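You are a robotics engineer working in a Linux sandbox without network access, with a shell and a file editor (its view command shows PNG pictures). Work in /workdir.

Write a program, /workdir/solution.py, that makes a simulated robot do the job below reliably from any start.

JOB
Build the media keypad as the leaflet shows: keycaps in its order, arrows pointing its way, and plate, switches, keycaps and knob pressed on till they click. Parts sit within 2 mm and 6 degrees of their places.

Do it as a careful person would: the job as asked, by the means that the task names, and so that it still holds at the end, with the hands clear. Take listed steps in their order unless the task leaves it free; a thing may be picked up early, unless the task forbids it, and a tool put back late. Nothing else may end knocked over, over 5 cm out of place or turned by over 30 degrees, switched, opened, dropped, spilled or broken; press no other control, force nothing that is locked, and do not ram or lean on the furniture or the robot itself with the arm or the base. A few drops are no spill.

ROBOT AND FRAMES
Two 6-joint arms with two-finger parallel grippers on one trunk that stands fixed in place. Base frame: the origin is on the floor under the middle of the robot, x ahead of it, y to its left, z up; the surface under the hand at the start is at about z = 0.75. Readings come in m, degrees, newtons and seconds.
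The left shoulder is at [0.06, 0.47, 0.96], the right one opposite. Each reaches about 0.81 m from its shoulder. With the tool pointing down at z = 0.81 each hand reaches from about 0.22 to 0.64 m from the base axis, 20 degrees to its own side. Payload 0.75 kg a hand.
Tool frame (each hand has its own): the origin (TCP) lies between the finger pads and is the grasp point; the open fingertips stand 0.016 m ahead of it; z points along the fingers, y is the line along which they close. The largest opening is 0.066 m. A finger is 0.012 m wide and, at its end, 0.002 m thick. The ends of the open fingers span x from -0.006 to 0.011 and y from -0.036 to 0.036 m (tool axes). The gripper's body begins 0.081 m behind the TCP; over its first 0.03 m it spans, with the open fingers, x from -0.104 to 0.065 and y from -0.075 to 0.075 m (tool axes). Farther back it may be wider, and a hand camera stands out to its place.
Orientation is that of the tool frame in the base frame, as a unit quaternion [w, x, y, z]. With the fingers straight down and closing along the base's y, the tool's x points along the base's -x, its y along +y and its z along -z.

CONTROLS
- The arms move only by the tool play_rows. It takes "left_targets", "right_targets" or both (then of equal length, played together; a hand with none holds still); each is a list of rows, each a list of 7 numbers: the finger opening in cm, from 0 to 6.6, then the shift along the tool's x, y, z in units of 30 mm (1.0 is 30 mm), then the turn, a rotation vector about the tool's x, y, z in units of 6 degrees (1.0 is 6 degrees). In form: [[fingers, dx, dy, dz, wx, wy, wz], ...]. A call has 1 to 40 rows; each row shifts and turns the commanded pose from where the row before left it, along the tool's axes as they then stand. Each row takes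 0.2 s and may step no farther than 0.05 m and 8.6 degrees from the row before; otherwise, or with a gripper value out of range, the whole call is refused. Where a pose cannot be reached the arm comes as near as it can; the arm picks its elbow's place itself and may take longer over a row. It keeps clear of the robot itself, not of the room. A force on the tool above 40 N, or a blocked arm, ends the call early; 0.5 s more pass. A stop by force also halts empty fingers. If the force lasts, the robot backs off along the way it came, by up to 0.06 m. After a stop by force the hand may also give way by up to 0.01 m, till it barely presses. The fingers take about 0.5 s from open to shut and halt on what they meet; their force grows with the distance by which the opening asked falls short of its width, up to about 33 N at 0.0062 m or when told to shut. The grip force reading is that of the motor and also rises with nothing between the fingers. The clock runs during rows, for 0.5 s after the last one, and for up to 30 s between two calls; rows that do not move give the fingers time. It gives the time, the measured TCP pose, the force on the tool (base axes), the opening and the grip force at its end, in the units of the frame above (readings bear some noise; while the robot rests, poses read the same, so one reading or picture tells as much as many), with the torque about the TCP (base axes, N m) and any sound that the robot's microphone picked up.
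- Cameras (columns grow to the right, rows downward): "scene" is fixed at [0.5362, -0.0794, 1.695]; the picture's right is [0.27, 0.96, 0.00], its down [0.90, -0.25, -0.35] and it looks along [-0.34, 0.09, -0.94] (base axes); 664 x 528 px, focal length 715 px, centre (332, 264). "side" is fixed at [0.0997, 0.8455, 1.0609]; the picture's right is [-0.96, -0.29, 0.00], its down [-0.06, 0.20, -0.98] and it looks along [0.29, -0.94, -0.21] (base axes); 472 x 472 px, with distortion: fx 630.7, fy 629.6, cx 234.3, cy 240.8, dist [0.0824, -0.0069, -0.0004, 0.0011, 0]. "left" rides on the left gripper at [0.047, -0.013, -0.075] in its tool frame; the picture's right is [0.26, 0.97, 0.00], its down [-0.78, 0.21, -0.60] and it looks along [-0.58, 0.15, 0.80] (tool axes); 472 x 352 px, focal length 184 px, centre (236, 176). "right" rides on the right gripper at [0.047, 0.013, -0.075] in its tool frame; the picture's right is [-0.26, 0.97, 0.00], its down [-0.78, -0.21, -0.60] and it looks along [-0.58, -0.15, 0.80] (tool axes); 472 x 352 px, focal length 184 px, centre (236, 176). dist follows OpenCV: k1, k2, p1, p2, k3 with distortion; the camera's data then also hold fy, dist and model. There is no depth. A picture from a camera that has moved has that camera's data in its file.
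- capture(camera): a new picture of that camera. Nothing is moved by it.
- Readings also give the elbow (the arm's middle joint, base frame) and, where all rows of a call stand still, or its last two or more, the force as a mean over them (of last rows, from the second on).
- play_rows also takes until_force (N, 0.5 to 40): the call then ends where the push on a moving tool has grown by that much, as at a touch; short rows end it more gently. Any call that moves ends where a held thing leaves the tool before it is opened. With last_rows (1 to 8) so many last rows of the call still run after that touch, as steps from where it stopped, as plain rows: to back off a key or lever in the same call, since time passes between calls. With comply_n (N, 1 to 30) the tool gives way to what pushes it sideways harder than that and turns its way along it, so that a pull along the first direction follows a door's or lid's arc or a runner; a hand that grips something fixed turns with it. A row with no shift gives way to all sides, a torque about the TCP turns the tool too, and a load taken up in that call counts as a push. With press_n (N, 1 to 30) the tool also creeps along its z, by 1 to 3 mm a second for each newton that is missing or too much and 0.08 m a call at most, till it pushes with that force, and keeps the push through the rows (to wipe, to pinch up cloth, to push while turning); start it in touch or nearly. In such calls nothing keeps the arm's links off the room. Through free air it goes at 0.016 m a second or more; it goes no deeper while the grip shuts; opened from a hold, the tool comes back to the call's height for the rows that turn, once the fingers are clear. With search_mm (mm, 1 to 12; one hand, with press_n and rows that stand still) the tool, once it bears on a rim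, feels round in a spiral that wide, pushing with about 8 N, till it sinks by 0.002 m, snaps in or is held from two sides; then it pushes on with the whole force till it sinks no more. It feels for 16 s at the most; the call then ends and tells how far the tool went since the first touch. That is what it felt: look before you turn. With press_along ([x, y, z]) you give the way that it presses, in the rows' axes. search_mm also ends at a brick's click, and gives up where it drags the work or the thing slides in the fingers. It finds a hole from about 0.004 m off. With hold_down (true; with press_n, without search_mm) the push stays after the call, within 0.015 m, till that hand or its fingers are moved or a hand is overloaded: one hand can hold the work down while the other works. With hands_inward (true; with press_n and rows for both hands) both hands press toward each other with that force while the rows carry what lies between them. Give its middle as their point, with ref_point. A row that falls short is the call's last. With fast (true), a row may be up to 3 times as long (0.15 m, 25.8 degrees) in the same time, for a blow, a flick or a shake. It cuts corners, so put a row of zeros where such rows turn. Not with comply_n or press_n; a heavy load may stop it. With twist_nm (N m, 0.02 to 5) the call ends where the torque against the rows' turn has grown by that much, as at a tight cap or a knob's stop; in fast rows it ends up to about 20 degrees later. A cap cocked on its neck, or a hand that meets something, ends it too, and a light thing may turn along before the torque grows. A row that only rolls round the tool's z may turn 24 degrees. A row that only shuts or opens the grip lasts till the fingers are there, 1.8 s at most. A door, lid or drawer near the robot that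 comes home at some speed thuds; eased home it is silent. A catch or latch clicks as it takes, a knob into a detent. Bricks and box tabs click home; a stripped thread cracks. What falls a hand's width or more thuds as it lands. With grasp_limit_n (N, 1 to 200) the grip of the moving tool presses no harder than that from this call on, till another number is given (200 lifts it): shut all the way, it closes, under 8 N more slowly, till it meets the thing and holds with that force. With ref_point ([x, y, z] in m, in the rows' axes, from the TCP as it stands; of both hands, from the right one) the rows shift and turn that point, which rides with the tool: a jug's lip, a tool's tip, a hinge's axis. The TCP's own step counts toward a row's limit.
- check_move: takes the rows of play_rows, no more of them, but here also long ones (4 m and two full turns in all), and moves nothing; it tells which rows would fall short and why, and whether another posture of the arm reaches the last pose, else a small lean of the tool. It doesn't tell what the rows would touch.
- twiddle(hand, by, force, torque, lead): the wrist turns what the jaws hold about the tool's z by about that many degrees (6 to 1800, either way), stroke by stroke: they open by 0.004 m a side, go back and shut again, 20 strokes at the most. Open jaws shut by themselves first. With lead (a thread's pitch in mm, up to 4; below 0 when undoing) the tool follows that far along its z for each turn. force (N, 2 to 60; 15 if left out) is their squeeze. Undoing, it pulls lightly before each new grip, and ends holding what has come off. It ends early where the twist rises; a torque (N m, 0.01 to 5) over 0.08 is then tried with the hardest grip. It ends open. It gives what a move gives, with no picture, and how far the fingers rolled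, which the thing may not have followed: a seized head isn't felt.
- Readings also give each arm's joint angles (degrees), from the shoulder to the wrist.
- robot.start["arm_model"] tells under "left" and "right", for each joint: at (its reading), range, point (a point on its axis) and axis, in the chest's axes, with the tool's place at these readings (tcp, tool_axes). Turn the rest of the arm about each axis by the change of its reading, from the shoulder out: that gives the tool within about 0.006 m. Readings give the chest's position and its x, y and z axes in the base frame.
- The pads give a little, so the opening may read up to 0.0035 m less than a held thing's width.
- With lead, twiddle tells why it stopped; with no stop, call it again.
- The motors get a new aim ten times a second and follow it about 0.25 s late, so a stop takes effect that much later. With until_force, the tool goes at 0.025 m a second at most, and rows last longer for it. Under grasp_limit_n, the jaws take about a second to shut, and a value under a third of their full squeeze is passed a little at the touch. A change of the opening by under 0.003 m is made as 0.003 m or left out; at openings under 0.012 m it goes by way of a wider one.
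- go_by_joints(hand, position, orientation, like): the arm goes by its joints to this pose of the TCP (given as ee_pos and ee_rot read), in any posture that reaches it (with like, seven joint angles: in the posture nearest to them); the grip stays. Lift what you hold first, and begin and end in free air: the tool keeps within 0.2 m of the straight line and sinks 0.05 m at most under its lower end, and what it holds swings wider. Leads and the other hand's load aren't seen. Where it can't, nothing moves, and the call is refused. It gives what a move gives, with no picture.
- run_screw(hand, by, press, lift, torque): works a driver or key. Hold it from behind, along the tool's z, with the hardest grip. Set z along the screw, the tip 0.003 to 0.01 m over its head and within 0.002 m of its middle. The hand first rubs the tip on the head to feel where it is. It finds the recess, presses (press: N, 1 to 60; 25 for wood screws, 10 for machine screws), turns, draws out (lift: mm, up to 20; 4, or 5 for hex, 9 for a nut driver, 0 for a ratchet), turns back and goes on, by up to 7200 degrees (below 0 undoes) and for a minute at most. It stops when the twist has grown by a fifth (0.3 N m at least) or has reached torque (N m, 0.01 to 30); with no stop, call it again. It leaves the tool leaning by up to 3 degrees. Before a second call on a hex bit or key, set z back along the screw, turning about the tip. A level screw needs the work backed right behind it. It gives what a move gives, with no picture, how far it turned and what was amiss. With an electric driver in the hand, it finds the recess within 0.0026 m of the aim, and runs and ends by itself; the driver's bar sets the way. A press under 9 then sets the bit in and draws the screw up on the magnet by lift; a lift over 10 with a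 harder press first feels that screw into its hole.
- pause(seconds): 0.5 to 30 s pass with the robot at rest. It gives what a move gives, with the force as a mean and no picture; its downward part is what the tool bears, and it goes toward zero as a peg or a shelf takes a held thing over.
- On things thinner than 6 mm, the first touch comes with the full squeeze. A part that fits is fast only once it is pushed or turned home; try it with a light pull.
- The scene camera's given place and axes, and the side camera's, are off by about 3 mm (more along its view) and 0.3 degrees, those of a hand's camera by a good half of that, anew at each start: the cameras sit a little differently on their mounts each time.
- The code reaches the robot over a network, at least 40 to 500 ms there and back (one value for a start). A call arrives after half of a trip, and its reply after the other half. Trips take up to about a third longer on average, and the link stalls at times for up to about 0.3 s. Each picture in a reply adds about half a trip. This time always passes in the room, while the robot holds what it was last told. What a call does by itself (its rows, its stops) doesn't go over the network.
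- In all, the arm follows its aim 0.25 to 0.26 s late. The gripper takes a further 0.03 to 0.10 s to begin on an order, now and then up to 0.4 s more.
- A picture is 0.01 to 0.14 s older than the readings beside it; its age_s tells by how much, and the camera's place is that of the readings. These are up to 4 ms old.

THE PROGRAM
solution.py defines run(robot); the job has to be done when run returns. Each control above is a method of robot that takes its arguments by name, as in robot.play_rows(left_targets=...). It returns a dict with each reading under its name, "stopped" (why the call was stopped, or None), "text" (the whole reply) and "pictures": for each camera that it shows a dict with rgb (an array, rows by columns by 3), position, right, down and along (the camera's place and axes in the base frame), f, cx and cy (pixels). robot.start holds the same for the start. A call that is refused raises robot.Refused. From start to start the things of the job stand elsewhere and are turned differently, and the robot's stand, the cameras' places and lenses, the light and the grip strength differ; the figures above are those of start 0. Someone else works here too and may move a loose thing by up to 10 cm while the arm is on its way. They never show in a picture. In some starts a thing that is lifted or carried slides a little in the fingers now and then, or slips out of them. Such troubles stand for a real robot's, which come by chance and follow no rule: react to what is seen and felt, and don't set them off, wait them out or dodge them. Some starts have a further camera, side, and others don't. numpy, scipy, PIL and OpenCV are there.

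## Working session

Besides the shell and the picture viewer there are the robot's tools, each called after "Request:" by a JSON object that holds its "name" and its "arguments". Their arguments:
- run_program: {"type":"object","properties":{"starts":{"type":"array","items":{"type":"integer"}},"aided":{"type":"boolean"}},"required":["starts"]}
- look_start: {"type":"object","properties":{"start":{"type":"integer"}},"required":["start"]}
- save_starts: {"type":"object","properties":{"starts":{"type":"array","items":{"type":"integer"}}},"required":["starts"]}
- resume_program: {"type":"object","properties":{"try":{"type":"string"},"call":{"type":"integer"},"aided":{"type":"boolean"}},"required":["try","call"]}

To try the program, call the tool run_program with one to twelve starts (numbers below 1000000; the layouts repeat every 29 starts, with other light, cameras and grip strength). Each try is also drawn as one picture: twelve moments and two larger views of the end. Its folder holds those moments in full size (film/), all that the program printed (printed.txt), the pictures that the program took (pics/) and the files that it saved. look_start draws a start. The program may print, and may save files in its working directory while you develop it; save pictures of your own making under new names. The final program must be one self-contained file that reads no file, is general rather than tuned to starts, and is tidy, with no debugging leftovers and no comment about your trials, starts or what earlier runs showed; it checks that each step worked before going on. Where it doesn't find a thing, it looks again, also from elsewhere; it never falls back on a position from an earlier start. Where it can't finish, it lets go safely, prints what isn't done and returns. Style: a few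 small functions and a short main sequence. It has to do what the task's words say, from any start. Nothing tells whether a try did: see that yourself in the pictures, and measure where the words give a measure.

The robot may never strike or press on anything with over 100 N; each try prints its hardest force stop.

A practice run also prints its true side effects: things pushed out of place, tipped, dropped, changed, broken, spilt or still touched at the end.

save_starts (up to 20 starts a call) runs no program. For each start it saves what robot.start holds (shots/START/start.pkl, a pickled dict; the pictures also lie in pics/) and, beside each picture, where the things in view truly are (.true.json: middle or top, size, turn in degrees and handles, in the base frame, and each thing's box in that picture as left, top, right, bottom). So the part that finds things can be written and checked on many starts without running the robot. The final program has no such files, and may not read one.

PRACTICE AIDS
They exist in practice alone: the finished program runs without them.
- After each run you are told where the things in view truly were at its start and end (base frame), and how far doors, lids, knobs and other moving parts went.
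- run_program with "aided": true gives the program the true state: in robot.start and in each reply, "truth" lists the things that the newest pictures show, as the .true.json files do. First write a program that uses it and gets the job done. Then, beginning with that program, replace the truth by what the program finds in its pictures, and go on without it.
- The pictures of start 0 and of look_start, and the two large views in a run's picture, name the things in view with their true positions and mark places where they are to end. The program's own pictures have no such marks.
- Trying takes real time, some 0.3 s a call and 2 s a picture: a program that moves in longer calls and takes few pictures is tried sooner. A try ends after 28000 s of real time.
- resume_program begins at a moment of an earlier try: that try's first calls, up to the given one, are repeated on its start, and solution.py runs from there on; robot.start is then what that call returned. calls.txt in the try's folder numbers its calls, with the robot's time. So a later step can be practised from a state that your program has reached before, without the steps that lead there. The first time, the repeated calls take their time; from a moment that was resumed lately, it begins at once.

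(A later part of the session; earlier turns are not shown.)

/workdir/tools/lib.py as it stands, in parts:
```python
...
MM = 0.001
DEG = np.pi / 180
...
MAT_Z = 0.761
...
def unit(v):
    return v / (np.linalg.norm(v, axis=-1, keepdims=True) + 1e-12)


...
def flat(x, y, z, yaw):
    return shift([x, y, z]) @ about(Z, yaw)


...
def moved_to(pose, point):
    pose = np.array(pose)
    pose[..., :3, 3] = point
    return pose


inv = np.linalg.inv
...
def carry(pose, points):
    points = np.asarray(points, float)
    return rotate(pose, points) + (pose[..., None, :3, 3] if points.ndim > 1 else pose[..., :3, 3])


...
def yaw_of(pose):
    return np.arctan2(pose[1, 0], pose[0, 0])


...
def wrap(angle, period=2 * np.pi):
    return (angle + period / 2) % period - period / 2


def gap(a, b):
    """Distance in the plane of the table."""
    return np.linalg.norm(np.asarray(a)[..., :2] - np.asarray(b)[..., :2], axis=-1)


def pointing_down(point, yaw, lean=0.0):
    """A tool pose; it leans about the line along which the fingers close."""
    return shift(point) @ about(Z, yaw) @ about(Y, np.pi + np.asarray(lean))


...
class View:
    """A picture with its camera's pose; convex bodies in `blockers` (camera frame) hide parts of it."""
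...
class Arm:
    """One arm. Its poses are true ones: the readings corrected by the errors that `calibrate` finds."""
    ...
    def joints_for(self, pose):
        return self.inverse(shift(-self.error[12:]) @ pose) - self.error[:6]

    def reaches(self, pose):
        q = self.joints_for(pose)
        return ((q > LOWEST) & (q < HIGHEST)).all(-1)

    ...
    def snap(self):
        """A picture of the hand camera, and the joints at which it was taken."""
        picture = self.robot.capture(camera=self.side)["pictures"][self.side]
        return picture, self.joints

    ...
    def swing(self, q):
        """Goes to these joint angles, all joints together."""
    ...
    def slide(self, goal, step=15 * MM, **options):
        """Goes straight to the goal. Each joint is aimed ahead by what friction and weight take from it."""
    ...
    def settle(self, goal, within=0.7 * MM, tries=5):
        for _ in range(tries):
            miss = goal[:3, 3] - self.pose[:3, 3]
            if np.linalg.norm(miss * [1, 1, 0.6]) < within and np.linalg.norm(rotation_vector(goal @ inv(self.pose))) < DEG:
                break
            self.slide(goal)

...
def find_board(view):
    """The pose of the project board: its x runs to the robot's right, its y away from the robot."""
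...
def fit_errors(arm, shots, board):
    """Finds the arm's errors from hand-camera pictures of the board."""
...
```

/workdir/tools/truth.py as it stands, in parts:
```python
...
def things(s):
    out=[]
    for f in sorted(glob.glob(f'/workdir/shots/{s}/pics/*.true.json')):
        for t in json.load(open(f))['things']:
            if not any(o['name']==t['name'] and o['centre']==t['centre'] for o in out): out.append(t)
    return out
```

```bash
cd /workdir; ls; ls src tools; cat src/a_base.py src/b_shapes.py src/c_view.py
```

```text
pics
runs
shots
solution.py
src
start0
tmp
tools
src:
a_base.py
b_shapes.py
c_view.py
d_arm.py
e_bench.py

tools:
__pycache__
build.py
cam.py
crop.py
dev1.py
dev2.py
dev3.py
edge.py
kin.py
lib.py
mont.py
t_cal.py
truth.py
import itertools
import cv2
import numpy as np
from scipy.spatial.transform import Rotation

cv2.setNumThreads(1)

MM = 0.001
DEG = np.pi / 180
X, Y, Z = np.eye(3)
MAT_Z = 0.761
TABLE_Z = 0.750


class Trouble(Exception):
    """A step did not work."""


# ---------------------------------------------------------------- geometry

def unit(v):
    return v / (np.linalg.norm(v, axis=-1, keepdims=True) + 1e-12)


def turn(vector):
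    """The 4x4 rotation (or a stack of them) for a rotation vector."""
    vector = np.asarray(vector, float)
    pose = np.tile(np.eye(4), vector.shape[:-1] + (1, 1))
    pose[..., :3, :3] = Rotation.from_rotvec(vector.reshape(-1, 3)).as_matrix().reshape(vector.shape + (3,))
    return pose


def shift(vector):
    vector = np.asarray(vector, float)
    pose = np.tile(np.eye(4), vector.shape[:-1] + (1, 1))
    pose[..., :3, 3] = vector
    return pose


def about(axis, angle):
    return turn(np.multiply.outer(angle, axis))


def flat(x, y, z, yaw):
    return shift([x, y, z]) @ about(Z, yaw)


def nudge(six):
    return shift(six[:3]) @ turn(six[3:])


def moved_to(pose, point):
    pose = np.array(pose)
    pose[..., :3, 3] = point
    return pose


inv = np.linalg.inv


def rotate(pose, vectors):
    return vectors @ np.swapaxes(pose[..., :3, :3], -1, -2)


def carry(pose, points):
    points = np.asarray(points, float)
    return rotate(pose, points) + (pose[..., None, :3, 3] if points.ndim > 1 else pose[..., :3, 3])


def rotation_vector(pose):
    return Rotation.from_matrix(pose[..., :3, :3]).as_rotvec()


def yaw_of(pose):
    return np.arctan2(pose[1, 0], pose[0, 0])


def tilt_of(pose):
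    return np.arccos(np.clip(pose[..., 2, 2], -1, 1))


def wrap(angle, period=2 * np.pi):
    return (angle + period / 2) % period - period / 2


def gap(a, b):
    """Distance in the plane of the table."""
    return np.linalg.norm(np.asarray(a)[..., :2] - np.asarray(b)[..., :2], axis=-1)


def pointing_down(point, yaw, lean=0.0):
    """A tool pose; it leans about the line along which the fingers close."""
    return shift(point) @ about(Z, yaw) @ about(Y, np.pi + np.asarray(lean))


# ---------------------------------------------------------------- shapes (sizes in mm)

def oblong(length, width=None, x=0.0, y=0.0):
    return np.array([[-1, -1], [1, -1], [1, 1], [-1, 1]]) * [length / 2, (width or length) / 2] + [x, y]


def disc(diameter, x=0.0, y=0.0, corners=20):
    angles = np.arange(corners) * 2 * np.pi / corners
    return diameter / 2 * np.c_[np.cos(angles), np.sin(angles)] + [x, y]


def at_height(outline, z):
    return np.c_[outline, np.full(len(outline), z)] * MM


def edge(a, b, spacing, normal=Z, other=None, smooth=False):
    """Rows of point, direction, the normals of both faces, and whether it shows only as a contour."""
    count = max(1, round(np.linalg.norm(b - a) / (spacing * MM)))
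    points = a + np.outer((np.arange(count) + 1) / (count + 1), b - a)
    rest = np.r_[unit(b - a), normal, normal if other is None else other, smooth]
    return np.c_[points, np.tile(rest, (count, 1))]


def rim(outline, z, spacing=3):
    corners = at_height(outline, z)
    return np.vstack([edge(a, b, spacing) for a, b in zip(corners, np.roll(corners, -1, 0))])


MAT_EDGES = rim(oblong(582, 202), 0, 6)
RACK_EDGES = np.vstack([rim(oblong(190, 28, 165, -55), 5.6, 5)]
                       + [rim(oblong(14.6, x=165 + 36 * i, y=-55), 5.6, 4) for i in range(-2, 3)])
BOARD_EDGES = np.vstack([MAT_EDGES, RACK_EDGES])


# ---------------------------------------------------------------- pictures

def camera_pose(picture):
    axes = np.array([picture["right"], picture["down"], picture["along"]]).T
    return shift(picture["position"]) @ turn(Rotation.from_matrix(axes).as_rotvec())


class View:
    """A picture with its camera's pose; convex bodies in `blockers` (camera frame) hide parts of it."""

    def __init__(self, picture, pose=None, blockers=()):
        self.pose = camera_pose(picture) if pose is None else pose
        self.focal, self.centre = picture["f"], np.array([picture["cx"], picture["cy"]])
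        self.image = cv2.GaussianBlur(picture["rgb"].astype(np.float32), (0, 0), 0.6)
        self.open = np.zeros(self.image.shape[:2], np.float32)
        self.open[3:-3, 3:-3] = 1
        for corners in blockers:
            self.hide(corners)

    def hide(self, corners):
        hull = cv2.convexHull(self.pixels(corners).clip(-9000, 9000).astype(np.int32))
        cv2.fillConvexPoly(self.open, hull, 0)
        cv2.polylines(self.open, [hull], True, 0, 3)

    def pixels(self, points):
        return self.centre + self.focal * points[..., :2] / np.maximum(points[..., 2:], 4 * MM)

    def project(self, points):
        return self.pixels(carry(inv(self.pose), points))

    def ray(self, pixel):
        return unit(rotate(self.pose, np.r_[(pixel - self.centre) / self.focal, 1]))


def sample(image, pixels):
    grid = pixels.reshape(-1, pixels.shape[-2], 2).astype(np.float32) - 0.5
    parts = [cv2.remap(image, grid[i:i + 30000], None, cv2.INTER_LINEAR) for i in range(0, len(grid), 30000)]
    return np.concatenate(parts).reshape(pixels.shape[:-1] + image.shape[2:])


def any_contrast(change):
    return np.linalg.norm(change, axis=-1)


def onto_mat(change):
    return 3 * np.maximum(change @ [1, -1, 0], 0)


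def seen_edges(view, edges, placed):
    """The edge points that face the camera and are not hidden, with their pixels and normals."""
    points = carry(placed, edges[:, :3])
    one, other = [(rotate(placed, edges[:, i:i + 3]) * unit(points)).sum(1) < -0.02 for i in (6, 9)]
    pixels = view.pixels(points)
    along = unit(view.pixels(points + 0.1 * MM * rotate(placed, edges[:, 3:6])) - pixels)
    keep = np.where(edges[:, 12] > 0, one ^ other, one | other) & (sample(view.open, pixels) > 0.99)
    return edges[keep, :3], pixels[keep], along[keep] @ [[0, 1], [-1, 0]]


def nearest_edges(view, pixels, normals, reach, contrast):
    """How far along each normal the picture has an edge, and how clear (0 to 1) that edge is."""
    steps = np.arange(-reach - 1, reach + 1.01, 0.5)
    line = pixels[:, None] + steps[:, None] * normals[:, None]
    side = 0.7 * (normals @ [[0, 1], [-1, 0]])[:, None]
    profile = (sample(view.image, line + side) + sample(view.image, line - side)) / 2
    slope = contrast(profile[:, 2:] - profile[:, :-2])
    steps = steps[2:-2]
    before, here, after = slope[:, :-2], slope[:, 1:-1], slope[:, 2:]
    clear = np.tanh(5 * here / (profile[:, 2:-2].mean(2) + 20)) * (here >= np.maximum(before, after))
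    clear *= sample(view.open, line[:, 2:-2]) > 0.5
    best = np.arange(len(pixels)), np.argmax(clear * np.exp(-1.2 * (steps / reach) ** 2), 1)
    bend = np.minimum(before[best] - 2 * here[best] + after[best], -1e-6)
    return steps[best[1]] + np.clip((before[best] - after[best]) / bend, -1, 1) / 4, clear[best] ** 2


def align(sights, place, spread, reaches, start=None, contrast=any_contrast):
    """Finds the numbers x (near zero, within about `spread`) that lay model edges on picture edges.

    `sights` lists (view, edges); place(x) gives each one's model-to-camera transform.
    Returns x and the share of the visible edge points that found their edge.
    """
    spread = np.asarray(spread, float)
    x = np.zeros(len(spread)) if start is None else np.array(start)
    for reach in reaches:
        placed = np.array([place(x + step) for step in np.vstack([0 * x, np.diag(spread) * 1e-4])])
        rows = [np.zeros((0, len(x) + 2))]
        for i, (view, edges) in enumerate(sights):
            points, pixels, normals = seen_edges(view, edges, placed[0, i])
            if len(points):
                slopes = ((view.pixels(carry(placed[1:, i], points)) - pixels) * normals).sum(2).T / 1e-4
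                rows.append(np.column_stack([slopes, *nearest_edges(view, pixels, normals, reach, contrast)]))
        rows = np.vstack(rows)
        slopes, offsets, clear, change = rows[:, :-2], rows[:, -2], rows[:, -1], 0 * x
        for _ in range(5):
            miss = offsets - slopes @ change
            weighted = slopes.T * clear / (1 + (miss / (0.25 * reach + 0.2)) ** 2) ** 2 / (0.25 * reach + 0.2) ** 2
            change = np.linalg.solve(weighted @ slopes + np.eye(len(x)), weighted @ offsets - x / spread)
        x = x + change * spread
    return x, (clear * np.exp(-(miss / 0.8) ** 2)).sum() / (len(miss) + 10)
```

```bash
cd /workdir; cat src/d_arm.py src/e_bench.py tools/build.py tools/t_cal.py tools/truth.py tools/mont.py tools/crop.py tools/cam.py
```

```text
# ---------------------------------------------------------------- the arms

UPPER_ARM, FOREARM, HAND = np.array([0.0595, 0, 0.3]), 0.3, 0.1997
TIP = 16 * MM
LOWEST = np.array([-170, -100, 28, -120, 14, -170]) * DEG
HIGHEST = np.array([170, 66, 170, 120, 122, 170]) * DEG
ERROR_SPREAD = np.r_[np.array([1, 1, 1, 2.5, 2.5, 3]) * DEG, [2.5 * MM] * 3, [0.2 * DEG] * 3, 6 * MM, 6 * MM, 2 * MM]


def finger_corners(side, width):
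    """The corners of one finger in the tool frame."""
    profile = [(-4, 0, 16), (7, 0, 16), (-4, 2.5, 16), (7, 2.5, 16), (-22, 0, -40), (31, 0, -36), (-20, 31, -42),
               (28, 31, -38), (-22, 0, -80), (24, 0, -80), (-22, 33, -80), (24, 33, -80)]
    return (np.array(profile) * MM + [0, width / 2, 0]) * [1, side, 1]


class Arm:
    """One arm. Its poses are true ones: the readings corrected by the errors that `calibrate` finds."""

    def __init__(self, robot, side):
        self.robot, self.side = robot, side
        model = robot.start["arm_model"][side]
        self.shoulder = np.add(model["point"][1], robot.start["chest position"])
        self.handed = np.sign(model["axis"][0][2])
        self.error = np.zeros(15)           # joint offsets, camera mount, shift against the board
        self.lead = np.array([[-0.35, -1.3, -0.9, -0.1, -0.2, -0.3], [0.35, 0.1, 0, 0.1, 0.1, 0.3]]) * DEG
        self.read(robot.start)
        self.aim, self.grip, self.clicks = self.joints.copy(), self.width, 0
        self.mount = inv(self.forward(self.joints)) @ camera_pose(robot.start["pictures"][side])

    def forward(self, q):
        a = np.moveaxis(q, -1, 0)
        return (shift(self.shoulder) @ about(Z, a[0]) @ about(Y, a[1]) @ shift(UPPER_ARM) @ about(Y, a[2])
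                @ shift(FOREARM * Z) @ about(Z, a[3]) @ about(Y, a[4]) @ shift(HAND * Z) @ about(Z, a[5]))

    def inverse(self, pose):
        x, y, z = np.moveaxis(pose[..., :3, 3] - HAND * pose[..., :3, 2] - self.shoulder, -1, 0)
        upper, crank = np.linalg.norm(UPPER_ARM), np.arctan2(UPPER_ARM[0], UPPER_ARM[2])
        bend = np.arccos(np.clip((x * x + y * y + z * z - upper ** 2 - FOREARM ** 2) / (2 * upper * FOREARM), -1, 1))
        swing = np.arctan2(y, x)
        pitch = np.arctan2(np.hypot(x, y), z) - np.arctan2(FOREARM * np.sin(bend), upper + FOREARM * np.cos(bend))
        wrist = about(Y, -pitch - bend) @ about(Z, -swing) @ pose
        return np.stack([swing, pitch - crank, bend + crank, np.arctan2(wrist[..., 1, 2], wrist[..., 0, 2]),
                         tilt_of(wrist), np.arctan2(wrist[..., 2, 1], -wrist[..., 2, 0])], -1)

    def true_pose(self, q, error=None):
        error = self.error if error is None else error
        return shift(error[12:]) @ self.forward(q + error[:6])

    def true_mount(self, error=None):
        error = self.error if error is None else error
        return shift(error[6:9]) @ self.mount @ turn(error[9:12])

    def joints_for(self, pose):
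        return self.inverse(shift(-self.error[12:]) @ pose) - self.error[:6]

    def reaches(self, pose):
        q = self.joints_for(pose)
        return ((q > LOWEST) & (q < HIGHEST)).all(-1)

    @property
    def pose(self):
        return self.true_pose(self.joints)

    def read(self, reply):
        w, *xyz = reply[self.side + "_ee_rot"]
        self.joints = self.inverse(shift(reply[self.side + "_ee_pos"]) @ turn(Rotation.from_quat([*xyz, w]).as_rotvec()))
        self.width, self.force = reply[self.side + "_width"], np.array(reply[self.side + "_wrist_force"])
        self.reply = reply

    def snap(self):
        """A picture of the hand camera, and the joints at which it was taken."""
        picture = self.robot.capture(camera=self.side)["pictures"][self.side]
        return picture, self.joints

    def view(self, picture, q):
        fingers = [carry(inv(self.true_mount()), finger_corners(side, self.width)) for side in (-1, 1)]
        return View(picture, self.true_pose(q) @ self.true_mount(), fingers)

    def look(self):
        return self.view(*self.snap())

    def swing(self, q):
        """Goes to these joint angles, all joints together."""
        aim = q + self.lead.mean(0)
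        pose, d = self.forward(aim), aim / DEG * [self.handed, 1, 1, self.handed, 1, self.handed]
        *xyz, w = Rotation.from_matrix(pose[:3, :3]).as_quat()
        self.read(self.robot.go_by_joints(hand=self.side, position=pose[:3, 3].tolist(), orientation=[w, *xyz],
                                          like=[*d[:2], 0, *d[2:]]))
        self.aim = aim

    def play(self, aims, **options):
        """Plays one row for each set of joint aims."""
        poses = self.forward(np.vstack([self.aim, aims]))
        steps = inv(poses[:-1]) @ poses[1:]
        rows = np.c_[np.full(len(steps), self.grip * 100), steps[:, :3, 3] / 0.03, rotation_vector(steps) / (6 * DEG)]
        self.read(self.robot.play_rows(**{self.side + "_targets": rows.tolist()}, **options))
        self.aim = self.joints.copy() if self.reply["stopped"] else np.array(aims[-1])
        self.clicks += "click" in self.reply["text"]

    def slide(self, goal, step=15 * MM, **options):
        """Goes straight to the goal. Each joint is aimed ahead by what friction and weight take from it."""
        start = self.pose
        swivel, way = rotation_vector(goal @ inv(start)), goal[:3, 3] - start[:3, 3]
        count = int(np.clip(np.ceil(max(np.linalg.norm(way) / step, np.linalg.norm(swivel) / (6 * DEG))), 1, 39))
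        share = np.linspace(0, 1, count + 1)[:, None]
        path = self.joints_for(moved_to(turn(share * swivel) @ start, start[:3, 3] + share * way))
        sense = np.clip(np.diff(path, axis=0) * count / (0.1 * DEG), -1, 1)
        aims = path[1:] + self.lead.mean(0) + sense * np.diff(self.lead, axis=0) / 2
        before = self.joints
        self.play(aims, **options)
        if not self.reply["stopped"]:
            for row, sign in enumerate((-1, 1)):
                driven = sign * sense[-1] > 0.99
                miss = np.clip(path[-1] - self.joints, -0.5 * DEG, 0.5 * DEG)
                self.lead[row] += driven * np.where(sign * (self.joints - before) > 0.05 * DEG, 0.5, 0.8) * miss

    def settle(self, goal, within=0.7 * MM, tries=5):
        for _ in range(tries):
            miss = goal[:3, 3] - self.pose[:3, 3]
            if np.linalg.norm(miss * [1, 1, 0.6]) < within and np.linalg.norm(rotation_vector(goal @ inv(self.pose))) < DEG:
                break
            self.slide(goal)

    def set_grip(self, width, **options):
        self.grip = width
        self.play([self.aim], **options)


# ---------------------------------------------------------------- finding the board and calibrating

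def top_view(view, frame, half, pixel=1.5 * MM):
    """The plane z = 0 of `frame` as seen from above, and the frame's x, y of each of its pixels."""
    grid = np.stack(np.meshgrid(*[np.arange(-h, h, pixel) for h in half]), -1)
    pixels = view.project(carry(frame, np.dstack([grid, 0 * grid[..., 0]]).reshape(-1, 3))).reshape(grid.shape)
    return sample(view.image, pixels) * (sample(view.open, pixels)[..., None] > 0.99), grid


def find_board(view):
    """The pose of the project board: its x runs to the robot's right, its y away from the robot."""
    found = []
    for yaw in np.arange(-110, -69, 2) * DEG:
        frame = flat(0.4, 0.1, MAT_Z, yaw)
        image, grid = top_view(view, frame, (0.65, 0.4), 3 * MM)
        mint = np.clip((image[..., 1] - image[..., 0]) / (image[..., 1] + 40), -0.2, 0.2)
        pattern = np.pad(np.pad(np.zeros((55, 182), np.float32), 6, constant_values=1), 6, constant_values=-0.9)
        _, best, _, (column, row) = cv2.minMaxLoc(cv2.filter2D(mint, -1, pattern, borderType=cv2.BORDER_CONSTANT))
        found.append((best, frame @ shift([*grid[row, column], 0])))
    guess = max(found, key=lambda item: item[0])[1]
    place = lambda x: [inv(view.pose) @ guess @ flat(x[0], x[1], 0, x[2])]
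    x, _ = align([(view, MAT_EDGES)], place, [0.01, 0.01, 2 * DEG], (6, 4, 2), contrast=onto_mat)
    x, quality = align([(view, BOARD_EDGES)], place, [0.01, 0.01, 2 * DEG], (2, 1.5), x)
    return guess @ flat(x[0], x[1], 0, x[2]), quality


def fit_errors(arm, shots, board):
    """Finds the arm's errors from hand-camera pictures of the board."""
    views, joints = [arm.view(*shot) for shot in shots], np.array([q for _, q in shots])
    place = lambda x: inv(arm.true_pose(joints, x) @ arm.true_mount(x)) @ board
    x, _ = align([(v, MAT_EDGES) for v in views], place, ERROR_SPREAD, (35, 30, 25, 18, 12, 8, 5), contrast=onto_mat)
    return align([(v, BOARD_EDGES) for v in views], place, ERROR_SPREAD, (5, 4, 3, 2, 2, 1.5), x)


import sys,glob
src=''.join(open(f).read() for f in sorted(glob.glob('/workdir/src/*.py')))
open('/workdir/tools/lib.py','w').write(src)
if len(sys.argv)>1 and sys.argv[1]!='-':
    src+='\n\n'+''.join(open(f).read()+'\n' for f in sys.argv[1:])
open('/workdir/solution.py','w').write(src)
from lib import *
import pickle,sys,time,cam,types
from truth import things
np.set_printoptions(precision=2,suppress=True,linewidth=170)
o=[]
for s in range(40):
    d=cam.load(s); B,q=find_board(View(d['pictures']['scene'])); t=[t for t in things(s) if 'circuit' in t['name']][0]
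    Tb=flat(*t['centre'][:2],MAT_Z,t['yaw']*DEG)@shift([.195,-.045,0]); o.append('%d:(%.0f %.0f %.1f q%.2f)'%(s,*(B-Tb)[:2,3]*1000,yaw_of(B@inv(Tb))/DEG,q))
print(*o)
P,D=pickle.load(open('/workdir/tmp/ba.pkl','rb'))
for s in (0,11,12):
    start,log,scene=pickle.load(open(f'/workdir/runs/005_start{s}/log.pkl','rb')); B,q=find_board(View(scene)); t=[t for t in things(s) if 'project' in t['name']][0]; Tb=flat(*t['centre'][:2],MAT_Z,t['yaw']*DEG)
    for h in('left','right'):
        a=Arm(types.SimpleNamespace(start=start),h); S={}
        for i,e in enumerate(log):
            if e['h']==h and 'pic' in e: a.read(e['r']); S[i]=(e['pic'],a.joints)
        ks=list(S)
        for sub in (ks,ks[0::7],ks[3::7]):
            t0=time.time(); x,q=fit_errors(a,[S[i] for i in sub],B); E=[]
            for ss,i,C in D:
                if ss==s and i in S:
                    T=a.true_pose(S[i][1],x); Dm=B@inv(Tb)@C@inv(T@a.true_mount(x)); E.append(np.r_[(carry(Dm,T[:3,3])-T[:3,3])/MM,rotation_vector(Dm)/DEG])
            print(s,h,len(sub),'q%.2f'%q,x[:6]/DEG,x[6:9]/MM,x[12:]/MM,'med',np.median(np.abs(E),0),'%.1fs'%(time.time()-t0))
import json,glob
def things(s):
    out=[]
    for f in sorted(glob.glob(f'/workdir/shots/{s}/pics/*.true.json')):
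        for t in json.load(open(f))['things']:
            if not any(o['name']==t['name'] and o['centre']==t['centre'] for o in out): out.append(t)
    return out
import sys, cv2, numpy as np
def mont(ims, cols, out):
    h=max(i.shape[0] for i in ims); w=max(i.shape[1] for i in ims)
    rows=(len(ims)+cols-1)//cols
    M=np.zeros((rows*h,cols*w,3),np.uint8)
    for k,i in enumerate(ims):
        M[k//cols*h:k//cols*h+i.shape[0],k%cols*w:k%cols*w+i.shape[1]]=i
    cv2.imwrite(out,M)
if __name__=='__main__':
    out=sys.argv[1]; cols=int(sys.argv[2]); s=float(sys.argv[3])
    ims=[]
    for f in sys.argv[4:]:
        i=cv2.imread(f); i=cv2.resize(i,None,fx=s,fy=s,interpolation=cv2.INTER_CUBIC if s>1 else cv2.INTER_AREA)
        cv2.putText(i,f[-30:],(3,12),0,0.4,(0,255,255),1); ims.append(i)
    mont(ims,cols,out)
import sys,cv2
from mont import mont
# out cols scale  file:x0,y0,x1,y1 ...
out=sys.argv[1]; cols=int(sys.argv[2]); size=int(sys.argv[3]); ims=[]
for a in sys.argv[4:]:
    f,b=a.split(':'); x0,y0,x1,y1=map(int,b.split(','))
    i=cv2.imread(f)[y0:y1,x0:x1]; s=size/max(i.shape[:2]); ims.append(cv2.resize(i,None,fx=s,fy=s,interpolation=cv2.INTER_CUBIC))
mont(ims,cols,out)
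import numpy as np, cv2, pickle, json
def load(s): return pickle.load(open(f'/workdir/shots/{s}/start.pkl','rb'))
def proj(p,X):
    X=np.asarray(X,float); d=X-np.array(p['position'])
    z=d@np.array(p['along']); x=d@np.array(p['right'])/z; y=d@np.array(p['down'])/z
    if 'dist' in p:
        k1,k2,p1,p2,k3=p['dist']; r2=x*x+y*y; f=1+k1*r2+k2*r2**2+k3*r2**3
        x,y=x*f+2*p1*x*y+p2*(r2+2*x*x), y*f+p1*(r2+2*y*y)+2*p2*x*y
    return np.stack([p['cx']+p['f']*x,p['cy']+p.get('fy',p['f'])*y],-1)
def rect(p,O,U,V,w,h,interp=cv2.INTER_CUBIC):
    u,v=np.meshgrid(np.arange(w),np.arange(h))
    X=np.array(O)+u[...,None]*np.array(U)+v[...,None]*np.array(V)
    q=proj(p,X).astype(np.float32)
    return cv2.remap(np.ascontiguousarray(p['rgb'][...,::-1]),q[...,0]-.5,q[...,1]-.5,interp)
def loadpic(f):
    p=json.load(open(f.replace('.png','.json'))); p['rgb']=cv2.imread(f)[...,::-1].copy(); return p
```

View /workdir/start0/pics/000_scene.png

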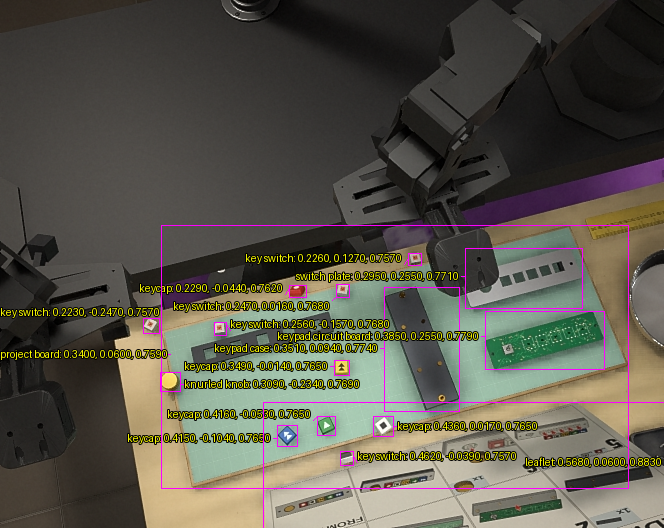

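```bash
cd /workdir; ls runs runs/010* tmp; cat tools/dev3.py; python3 - <<'E'
import sys; sys.path.insert(0,'tools')
from truth import things
for s in (21,11):
    print(s)
    for t in things(s): print({k:v for k,v in t.items() if k!='box'})
E
```

```text
runs:
003_start0
004_start0
005_start0
005_start11
005_start12
006_start11
007_start11
008_start11
009_start0
010_start21

runs/010_start21:
calls.txt
film
film.png
log.pkl
pics
printed.txt
solution.py

tmp:
a.png
b.png
ba.pkl
c.png
fit0.pkl
fit11.pkl
fit12.pkl
from dev1 import *
from scipy.optimize import least_squares
np.set_printoptions(precision=2,suppress=True,linewidth=170)
P,D=pickle.load(open('/workdir/tmp/ba.pkl','rb'))
def err(A,B,c): 
    Dm=A@np.linalg.inv(B); return np.r_[(app(Dm,c)-c)*1000,np.degrees(Rot.from_matrix(Dm[:3,:3]).as_rotvec())]
def grav(k,q):
    T,Jm,Pj=k.fk(q,True); A=Jm[3:].T
    coms=[(Pj[1]+Pj[2])/2,(Pj[2]+Pj[3])/2,(Pj[3]+Pj[4])/2,(Pj[4]+Pj[5])/2,app(T,np.array([-.01,0,-.11]))]; m=[.8,.35,.41,.11,.7]
    tau=np.zeros(6)
    for l,(c,mm) in enumerate(zip(coms,m)):
        for j in range(l+2): tau[j]+=A[j]@np.cross(c-Pj[j],[0,0,-9.81*mm])
    return tau
for s in (0,11,12):
    start,log,scene=pickle.load(open(f'/workdir/runs/005_start{s}/log.pkl','rb'))
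    for h in('left','right'):
        k=Kin(start,h); rows_=[]; qs={}; last=None; sg=np.zeros(6); S={}
        for i,e in enumerate(log):
            if e['h']==h:
                q=k.ik(pose(e['r'],h),joints(e['r'],h)); qs[i]=q; S[i]=np.degrees(k.ik(e['cmd'],q)-q)
        for ss,i,C in D:
            if ss==s and log[i]['h']==h: rows_.append((qs[i],C,grav(k,qs[i]),S[i],i))
        M=np.linalg.inv(pose(log[rows_[0][4]]['r'],h))@camT(log[rows_[0][4]]['pic'])
        def res(x,mode):
            out=[]
            for q,C,g,sg,i in rows_:
                dq=x[:6].copy()
                if mode>0: dq+=x[12:18]*g
                if mode>1: dq+=x[18:24]*np.tanh(sg/.1)
                T=k.fk(q+np.radians(dq)); out.append(err(C,T@M@delta(np.r_[x[6:9]/1000,np.radians(x[9:12])]),T[:3,3]))
            return np.array(out)
        for mode in(0,1,2):
            r=least_squares(lambda x:np.r_[(res(x,mode)*[1,1,1,3,3,3]).ravel(),x[:6]*.1,x[6:9]*.3,x[9:12]*3,x[12:]*.3],np.zeros(24),loss='soft_l1',f_scale=.7)
            print(s,h,mode,'mad',1.48*np.median(np.abs(res(r.x,mode)),axis=0),'off',r.x[:6],'mount',r.x[6:12],*(['sag',r.x[12:18]] if mode>0 else []),*(['bl',r.x[18:]] if mode>1 else []))
21
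{'name': 'keypad case', 'centre': [0.39, 0.032, 0.774], 'size': [0.16, 0.046, 0.026], 'yaw': 139.0, 'tilt': 0, 'foot_top_z': [0.761, 0.786]}
{'name': 'keypad circuit board', 'centre': [0.484, 0.207, 0.779], 'size': [0.154, 0.04, 0.02], 'yaw': -90.0, 'tilt': 0, 'foot_top_z': [0.769, 0.789]}
{'name': 'switch plate', 'centre': [0.394, 0.207, 0.771], 'size': [0.16, 0.046, 0.005], 'yaw': -90.0, 'tilt': 0, 'foot_top_z': [0.769, 0.774]}
{'name': 'key switch', 'centre': [0.522, -0.212, 0.768], 'size': [0.016, 0.016, 0.015], 'yaw': -40.0, 'tilt': 0, 'foot_top_z': [0.761, 0.776]}
{'name': 'key switch', 'centre': [0.454, -0.085, 0.768], 'size': [0.016, 0.016, 0.015], 'yaw': -66.0, 'tilt': 0, 'foot_top_z': [0.761, 0.776]}
{'name': 'key switch', 'centre': [0.346, -0.069, 0.768], 'size': [0.016, 0.016, 0.015], 'yaw': -150.0, 'tilt': 0, 'foot_top_z': [0.761, 0.776]}
{'name': 'key switch', 'centre': [0.406, -0.147, 0.768], 'size': [0.016, 0.016, 0.015], 'yaw': 176.0, 'tilt': 0, 'foot_top_z': [0.761, 0.776]}
{'name': 'key switch', 'centre': [0.359, -0.192, 0.768], 'size': [0.016, 0.016, 0.015], 'yaw': -112.0, 'tilt': 0, 'foot_top_z': [0.761, 0.776]}
{'name': 'keycap', 'centre': [0.538, -0.269, 0.765], 'size': [0.018, 0.018, 0.009], 'yaw': -36.0, 'tilt': 0, 'foot_top_z': [0.761, 0.77]}
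{'name': 'keycap', 'centre': [0.488, -0.195, 0.765], 'size': [0.018, 0.018, 0.009], 'yaw': -5.0, 'tilt': 0, 'foot_top_z': [0.761, 0.77]}
{'name': 'keycap', 'centre': [0.452, -0.275, 0.765], 'size': [0.018, 0.018, 0.009], 'yaw': -75.0, 'tilt': 0, 'foot_top_z': [0.761, 0.77]}
{'name': 'keycap', 'centre': [0.404, -0.278, 0.765], 'size': [0.018, 0.018, 0.009], 'yaw': 106.0, 'tilt': 0, 'foot_top_z': [0.761, 0.77]}
{'name': 'keycap', 'centre': [0.532, -0.17, 0.765], 'size': [0.018, 0.018, 0.009], 'yaw': -12.0, 'tilt': 0, 'foot_top_z': [0.761, 0.77]}
{'name': 'knurled knob', 'centre': [0.425, -0.209, 0.769], 'size': [0.022, 0.022, 0.016], 'yaw': -148.0, 'tilt': 0, 'foot_top_z': [0.761, 0.777]}
{'name': 'project board', 'centre': [0.439, 0.012, 0.759], 'size': [0.59, 0.21, 0.019], 'yaw': -90.0, 'tilt': 0, 'foot_top_z': [0.75, 0.769]}
{'name': 'leaflet', 'centre': [0.668, 0.01, 0.883], 'size': [0.42, 0.193, 0.265], 'yaw': -90.0, 'tilt': 0, 'foot_top_z': [0.75, 1.015]}
11
{'name': 'keypad case', 'centre': [0.395, 0.11, 0.774], 'size': [0.16, 0.046, 0.026], 'yaw': -90.0, 'tilt': 0, 'foot_top_z': [0.761, 0.786]}
{'name': 'keypad circuit board', 'centre': [0.385, 0.305, 0.779], 'size': [0.154, 0.04, 0.02], 'yaw': -90.0, 'tilt': 0, 'foot_top_z': [0.769, 0.789]}
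{'name': 'switch plate', 'centre': [0.295, 0.305, 0.771], 'size': [0.16, 0.046, 0.005], 'yaw': -90.0, 'tilt': 0, 'foot_top_z': [0.769, 0.774]}
{'name': 'key switch', 'centre': [0.381, 0.001, 0.768], 'size': [0.016, 0.016, 0.015], 'yaw': 171.0, 'tilt': 0, 'foot_top_z': [0.761, 0.776]}
{'name': 'key switch', 'centre': [0.345, -0.117, 0.768], 'size': [0.016, 0.016, 0.015], 'yaw': -145.0, 'tilt': 0, 'foot_top_z': [0.761, 0.776]}
{'name': 'key switch', 'centre': [0.376, -0.158, 0.768], 'size': [0.016, 0.016, 0.015], 'yaw': 86.0, 'tilt': 0, 'foot_top_z': [0.761, 0.776]}
{'name': 'key switch', 'centre': [0.237, -0.083, 0.768], 'size': [0.016, 0.016, 0.015], 'yaw': 12.0, 'tilt': 0, 'foot_top_z': [0.761, 0.776]}
{'name': 'key switch', 'centre': [0.28, -0.198, 0.758], 'size': [0.016, 0.016, 0.015], 'yaw': 12.0, 'tilt': 73, 'foot_top_z': [0.749, 0.768]}
{'name': 'keycap', 'centre': [0.307, 0.051, 0.765], 'size': [0.018, 0.018, 0.009], 'yaw': -9.0, 'tilt': 0, 'foot_top_z': [0.761, 0.77]}
{'name': 'keycap', 'centre': [0.443, 0.02, 0.765], 'size': [0.018, 0.018, 0.009], 'yaw': 129.0, 'tilt': 0, 'foot_top_z': [0.761, 0.77]}
{'name': 'keycap', 'centre': [0.461, 0.087, 0.754], 'size': [0.018, 0.018, 0.009], 'yaw': -179.0, 'tilt': 180, 'foot_top_z': [0.75, 0.759]}
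{'name': 'keycap', 'centre': [0.243, 0.072, 0.765], 'size': [0.018, 0.018, 0.009], 'yaw': -136.0, 'tilt': 0, 'foot_top_z': [0.761, 0.77]}
{'name': 'keycap', 'centre': [0.328, -0.174, 0.765], 'size': [0.018, 0.018, 0.009], 'yaw': 126.0, 'tilt': 0, 'foot_top_z': [0.761, 0.77]}
{'name': 'knurled knob', 'centre': [0.433, -0.101, 0.769], 'size': [0.022, 0.022, 0.016], 'yaw': -124.0, 'tilt': 0, 'foot_top_z': [0.761, 0.777]}
{'name': 'project board', 'centre': [0.34, 0.11, 0.759], 'size': [0.59, 0.21, 0.019], 'yaw': -90.0, 'tilt': 0, 'foot_top_z': [0.75, 0.769]}
{'name': 'leaflet', 'centre': [0.568, 0.11, 0.883], 'size': [0.42, 0.193, 0.265], 'yaw': -90.0, 'tilt': 0, 'foot_top_z': [0.75, 1.015]}
```

```bash
cd /workdir; ls runs/010_start21/pics | grep png | tr '\n' ' '; echo; ls runs/009_start0/pics | grep png | tr '\n' ' '; python3 tools/mont.py tmp/a.png 4 0.9 $(ls runs/010_start21/pics/*left.png | head -12)
```

```text
000_left.png 000_right.png 000_scene.png 000_side.png 
000_left.png 000_right.png 000_scene.png 000_side.png 003_side.png 006_side.png 
```

View /workdir/tmp/a.png

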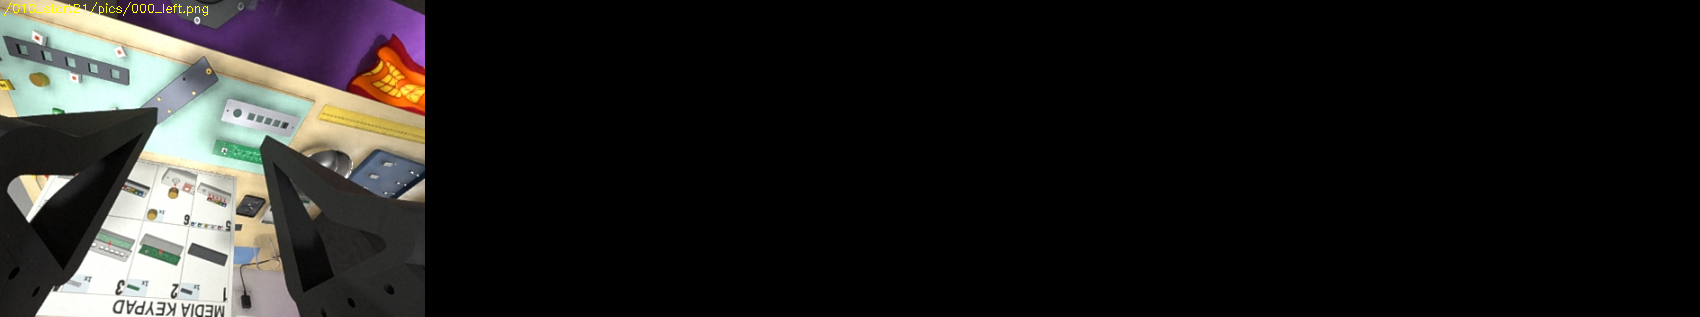

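```bash
cd /workdir; cat > src/f_cal.py <<'E'
def parking(arm):
    return pointing_down([0.24, np.sign(arm.shoulder[1]) * 0.47, 1.0], 0)


def calibrate(arm, board):
    """Looks at the board from several sides and learns how the arm's readings are off."""
    side, shots = np.sign(arm.shoulder[1]), []
    stops = [(200, -70, 150, 0, 0), (180, -30, 110, -60, 20), (180, -30, 100, 60, -10), (70, -60, 120, 50, 15),
             (70, -40, 100, -50, -10), (0, -70, 150, 0, 25), (0, -20, 100, 70, 0), (-80, -50, 110, -30, 10),
             (130, -50, 90, -85, 0), (130, -40, 130, 20, -15)]
    for along, across, height, yaw, lean in stops:
        point = carry(board, np.array([-side * (along + 40 * (side < 0)), across, height]) * MM)
        out = (point - arm.shoulder) * [1, 1, 0]
        point -= unit(out) * max(0, np.linalg.norm(out) - 0.53)
        point[0] = np.clip(point[0], 0.26, 1)
        goal = pointing_down(point, np.arctan2(out[1], out[0]) + yaw * DEG, -lean * DEG)
        if arm.reaches(goal):
            arm.swing(arm.joints_for(goal))
            shots.append(arm.snap())
    arm.error, quality = fit_errors(arm, shots, board)
    return quality, shots


E
mkdir -p exp; cat > exp/common.py <<'E'
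import pickle, sys, time
np.set_printoptions(precision=2, suppress=True, linewidth=170)
OUT = open('out.txt', 'w', buffering=1)
def say(*a): print(*a, file=OUT)
def truth_pose(t, z=None):
    return flat(*t['centre'][:2], t['foot_top_z'][0] if z is None else z, t['yaw'] * DEG)
def named(things, name): return [t for t in things if name in t['name']]
E
cat > exp/e1.py <<'E'
def run(robot):
    L, R = Arm(robot, 'left'), Arm(robot, 'right')
    for a in (L, R):
        a.swing(a.joints_for(parking(a)))
    r = robot.capture(camera='scene'); scene = r['pictures']['scene']; things = r['truth']
    board, q = find_board(View(scene))
    tb = truth_pose(named(things, 'project')[0], MAT_Z); fix = board @ inv(tb)
    log = dict(start=robot.start, scene=scene, things=things, board=board, cal={}, err={}, close=[])
    for a in (R, L):
        q, shots = calibrate(a, board); say(a.side, q, len(shots), a.error[:6] / DEG, a.error[6:9] / MM, a.error[12:] / MM, a.reply['time'])
        log['cal'][a.side] = shots; log['err'][a.side] = a.error
        for t in things:
            if t['name'] in ('leaflet', 'project board'): continue
            P = fix @ truth_pose(t); big = t['size'][0] > 0.1
            d = [gap(P[:3, 3], b.shoulder) for b in (L, R)]
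            if (a is L) != (big or d[0] < d[1]): continue
            out = P[:3, 3] - a.shoulder; rad = np.arctan2(out[1], out[0])
            yaw = rad + wrap(yaw_of(P) - rad, np.pi if big else np.pi / 2)
            up = pointing_down(P[:3, 3] * [1, 1, 0] + [0, 0, 0.86], yaw)
            if not a.reaches(up) or up[0, 3] < 0.22: say('skip', t['name']); continue
            a.swing(a.joints_for(up))
            for z in (0.84, 0.81 if big else 0.80):
                goal = moved_to(up, [*up[:2, 3], z])
                a.slide(goal); m1 = (a.pose - goal)[:3, 3] / MM; a.settle(goal); m2 = (a.pose - goal)[:3, 3] / MM
                say(t['name'], z, m1, m2, a.reply['stopped'], a.reply['time'])
                log['close'].append((a.side, t, P, a.snap()))
            a.slide(up)
        say(a.lead / DEG)
        a.swing(a.joints_for(parking(a)))
    pickle.dump(log, open('log.pkl', 'wb'))
E
python3 tools/build.py exp/common.py exp/e1.py; python3 - <<'E'
import sys; sys.path.insert(0,'/workdir/tools')
from lib import *
print(pointing_down([0,0,0],0,20*DEG)[:3,:3].round(2))
E
```

```text
[[-0.94  0.   -0.34]
 [ 0.    1.    0.  ]
 [ 0.34  0.   -0.94]]
```

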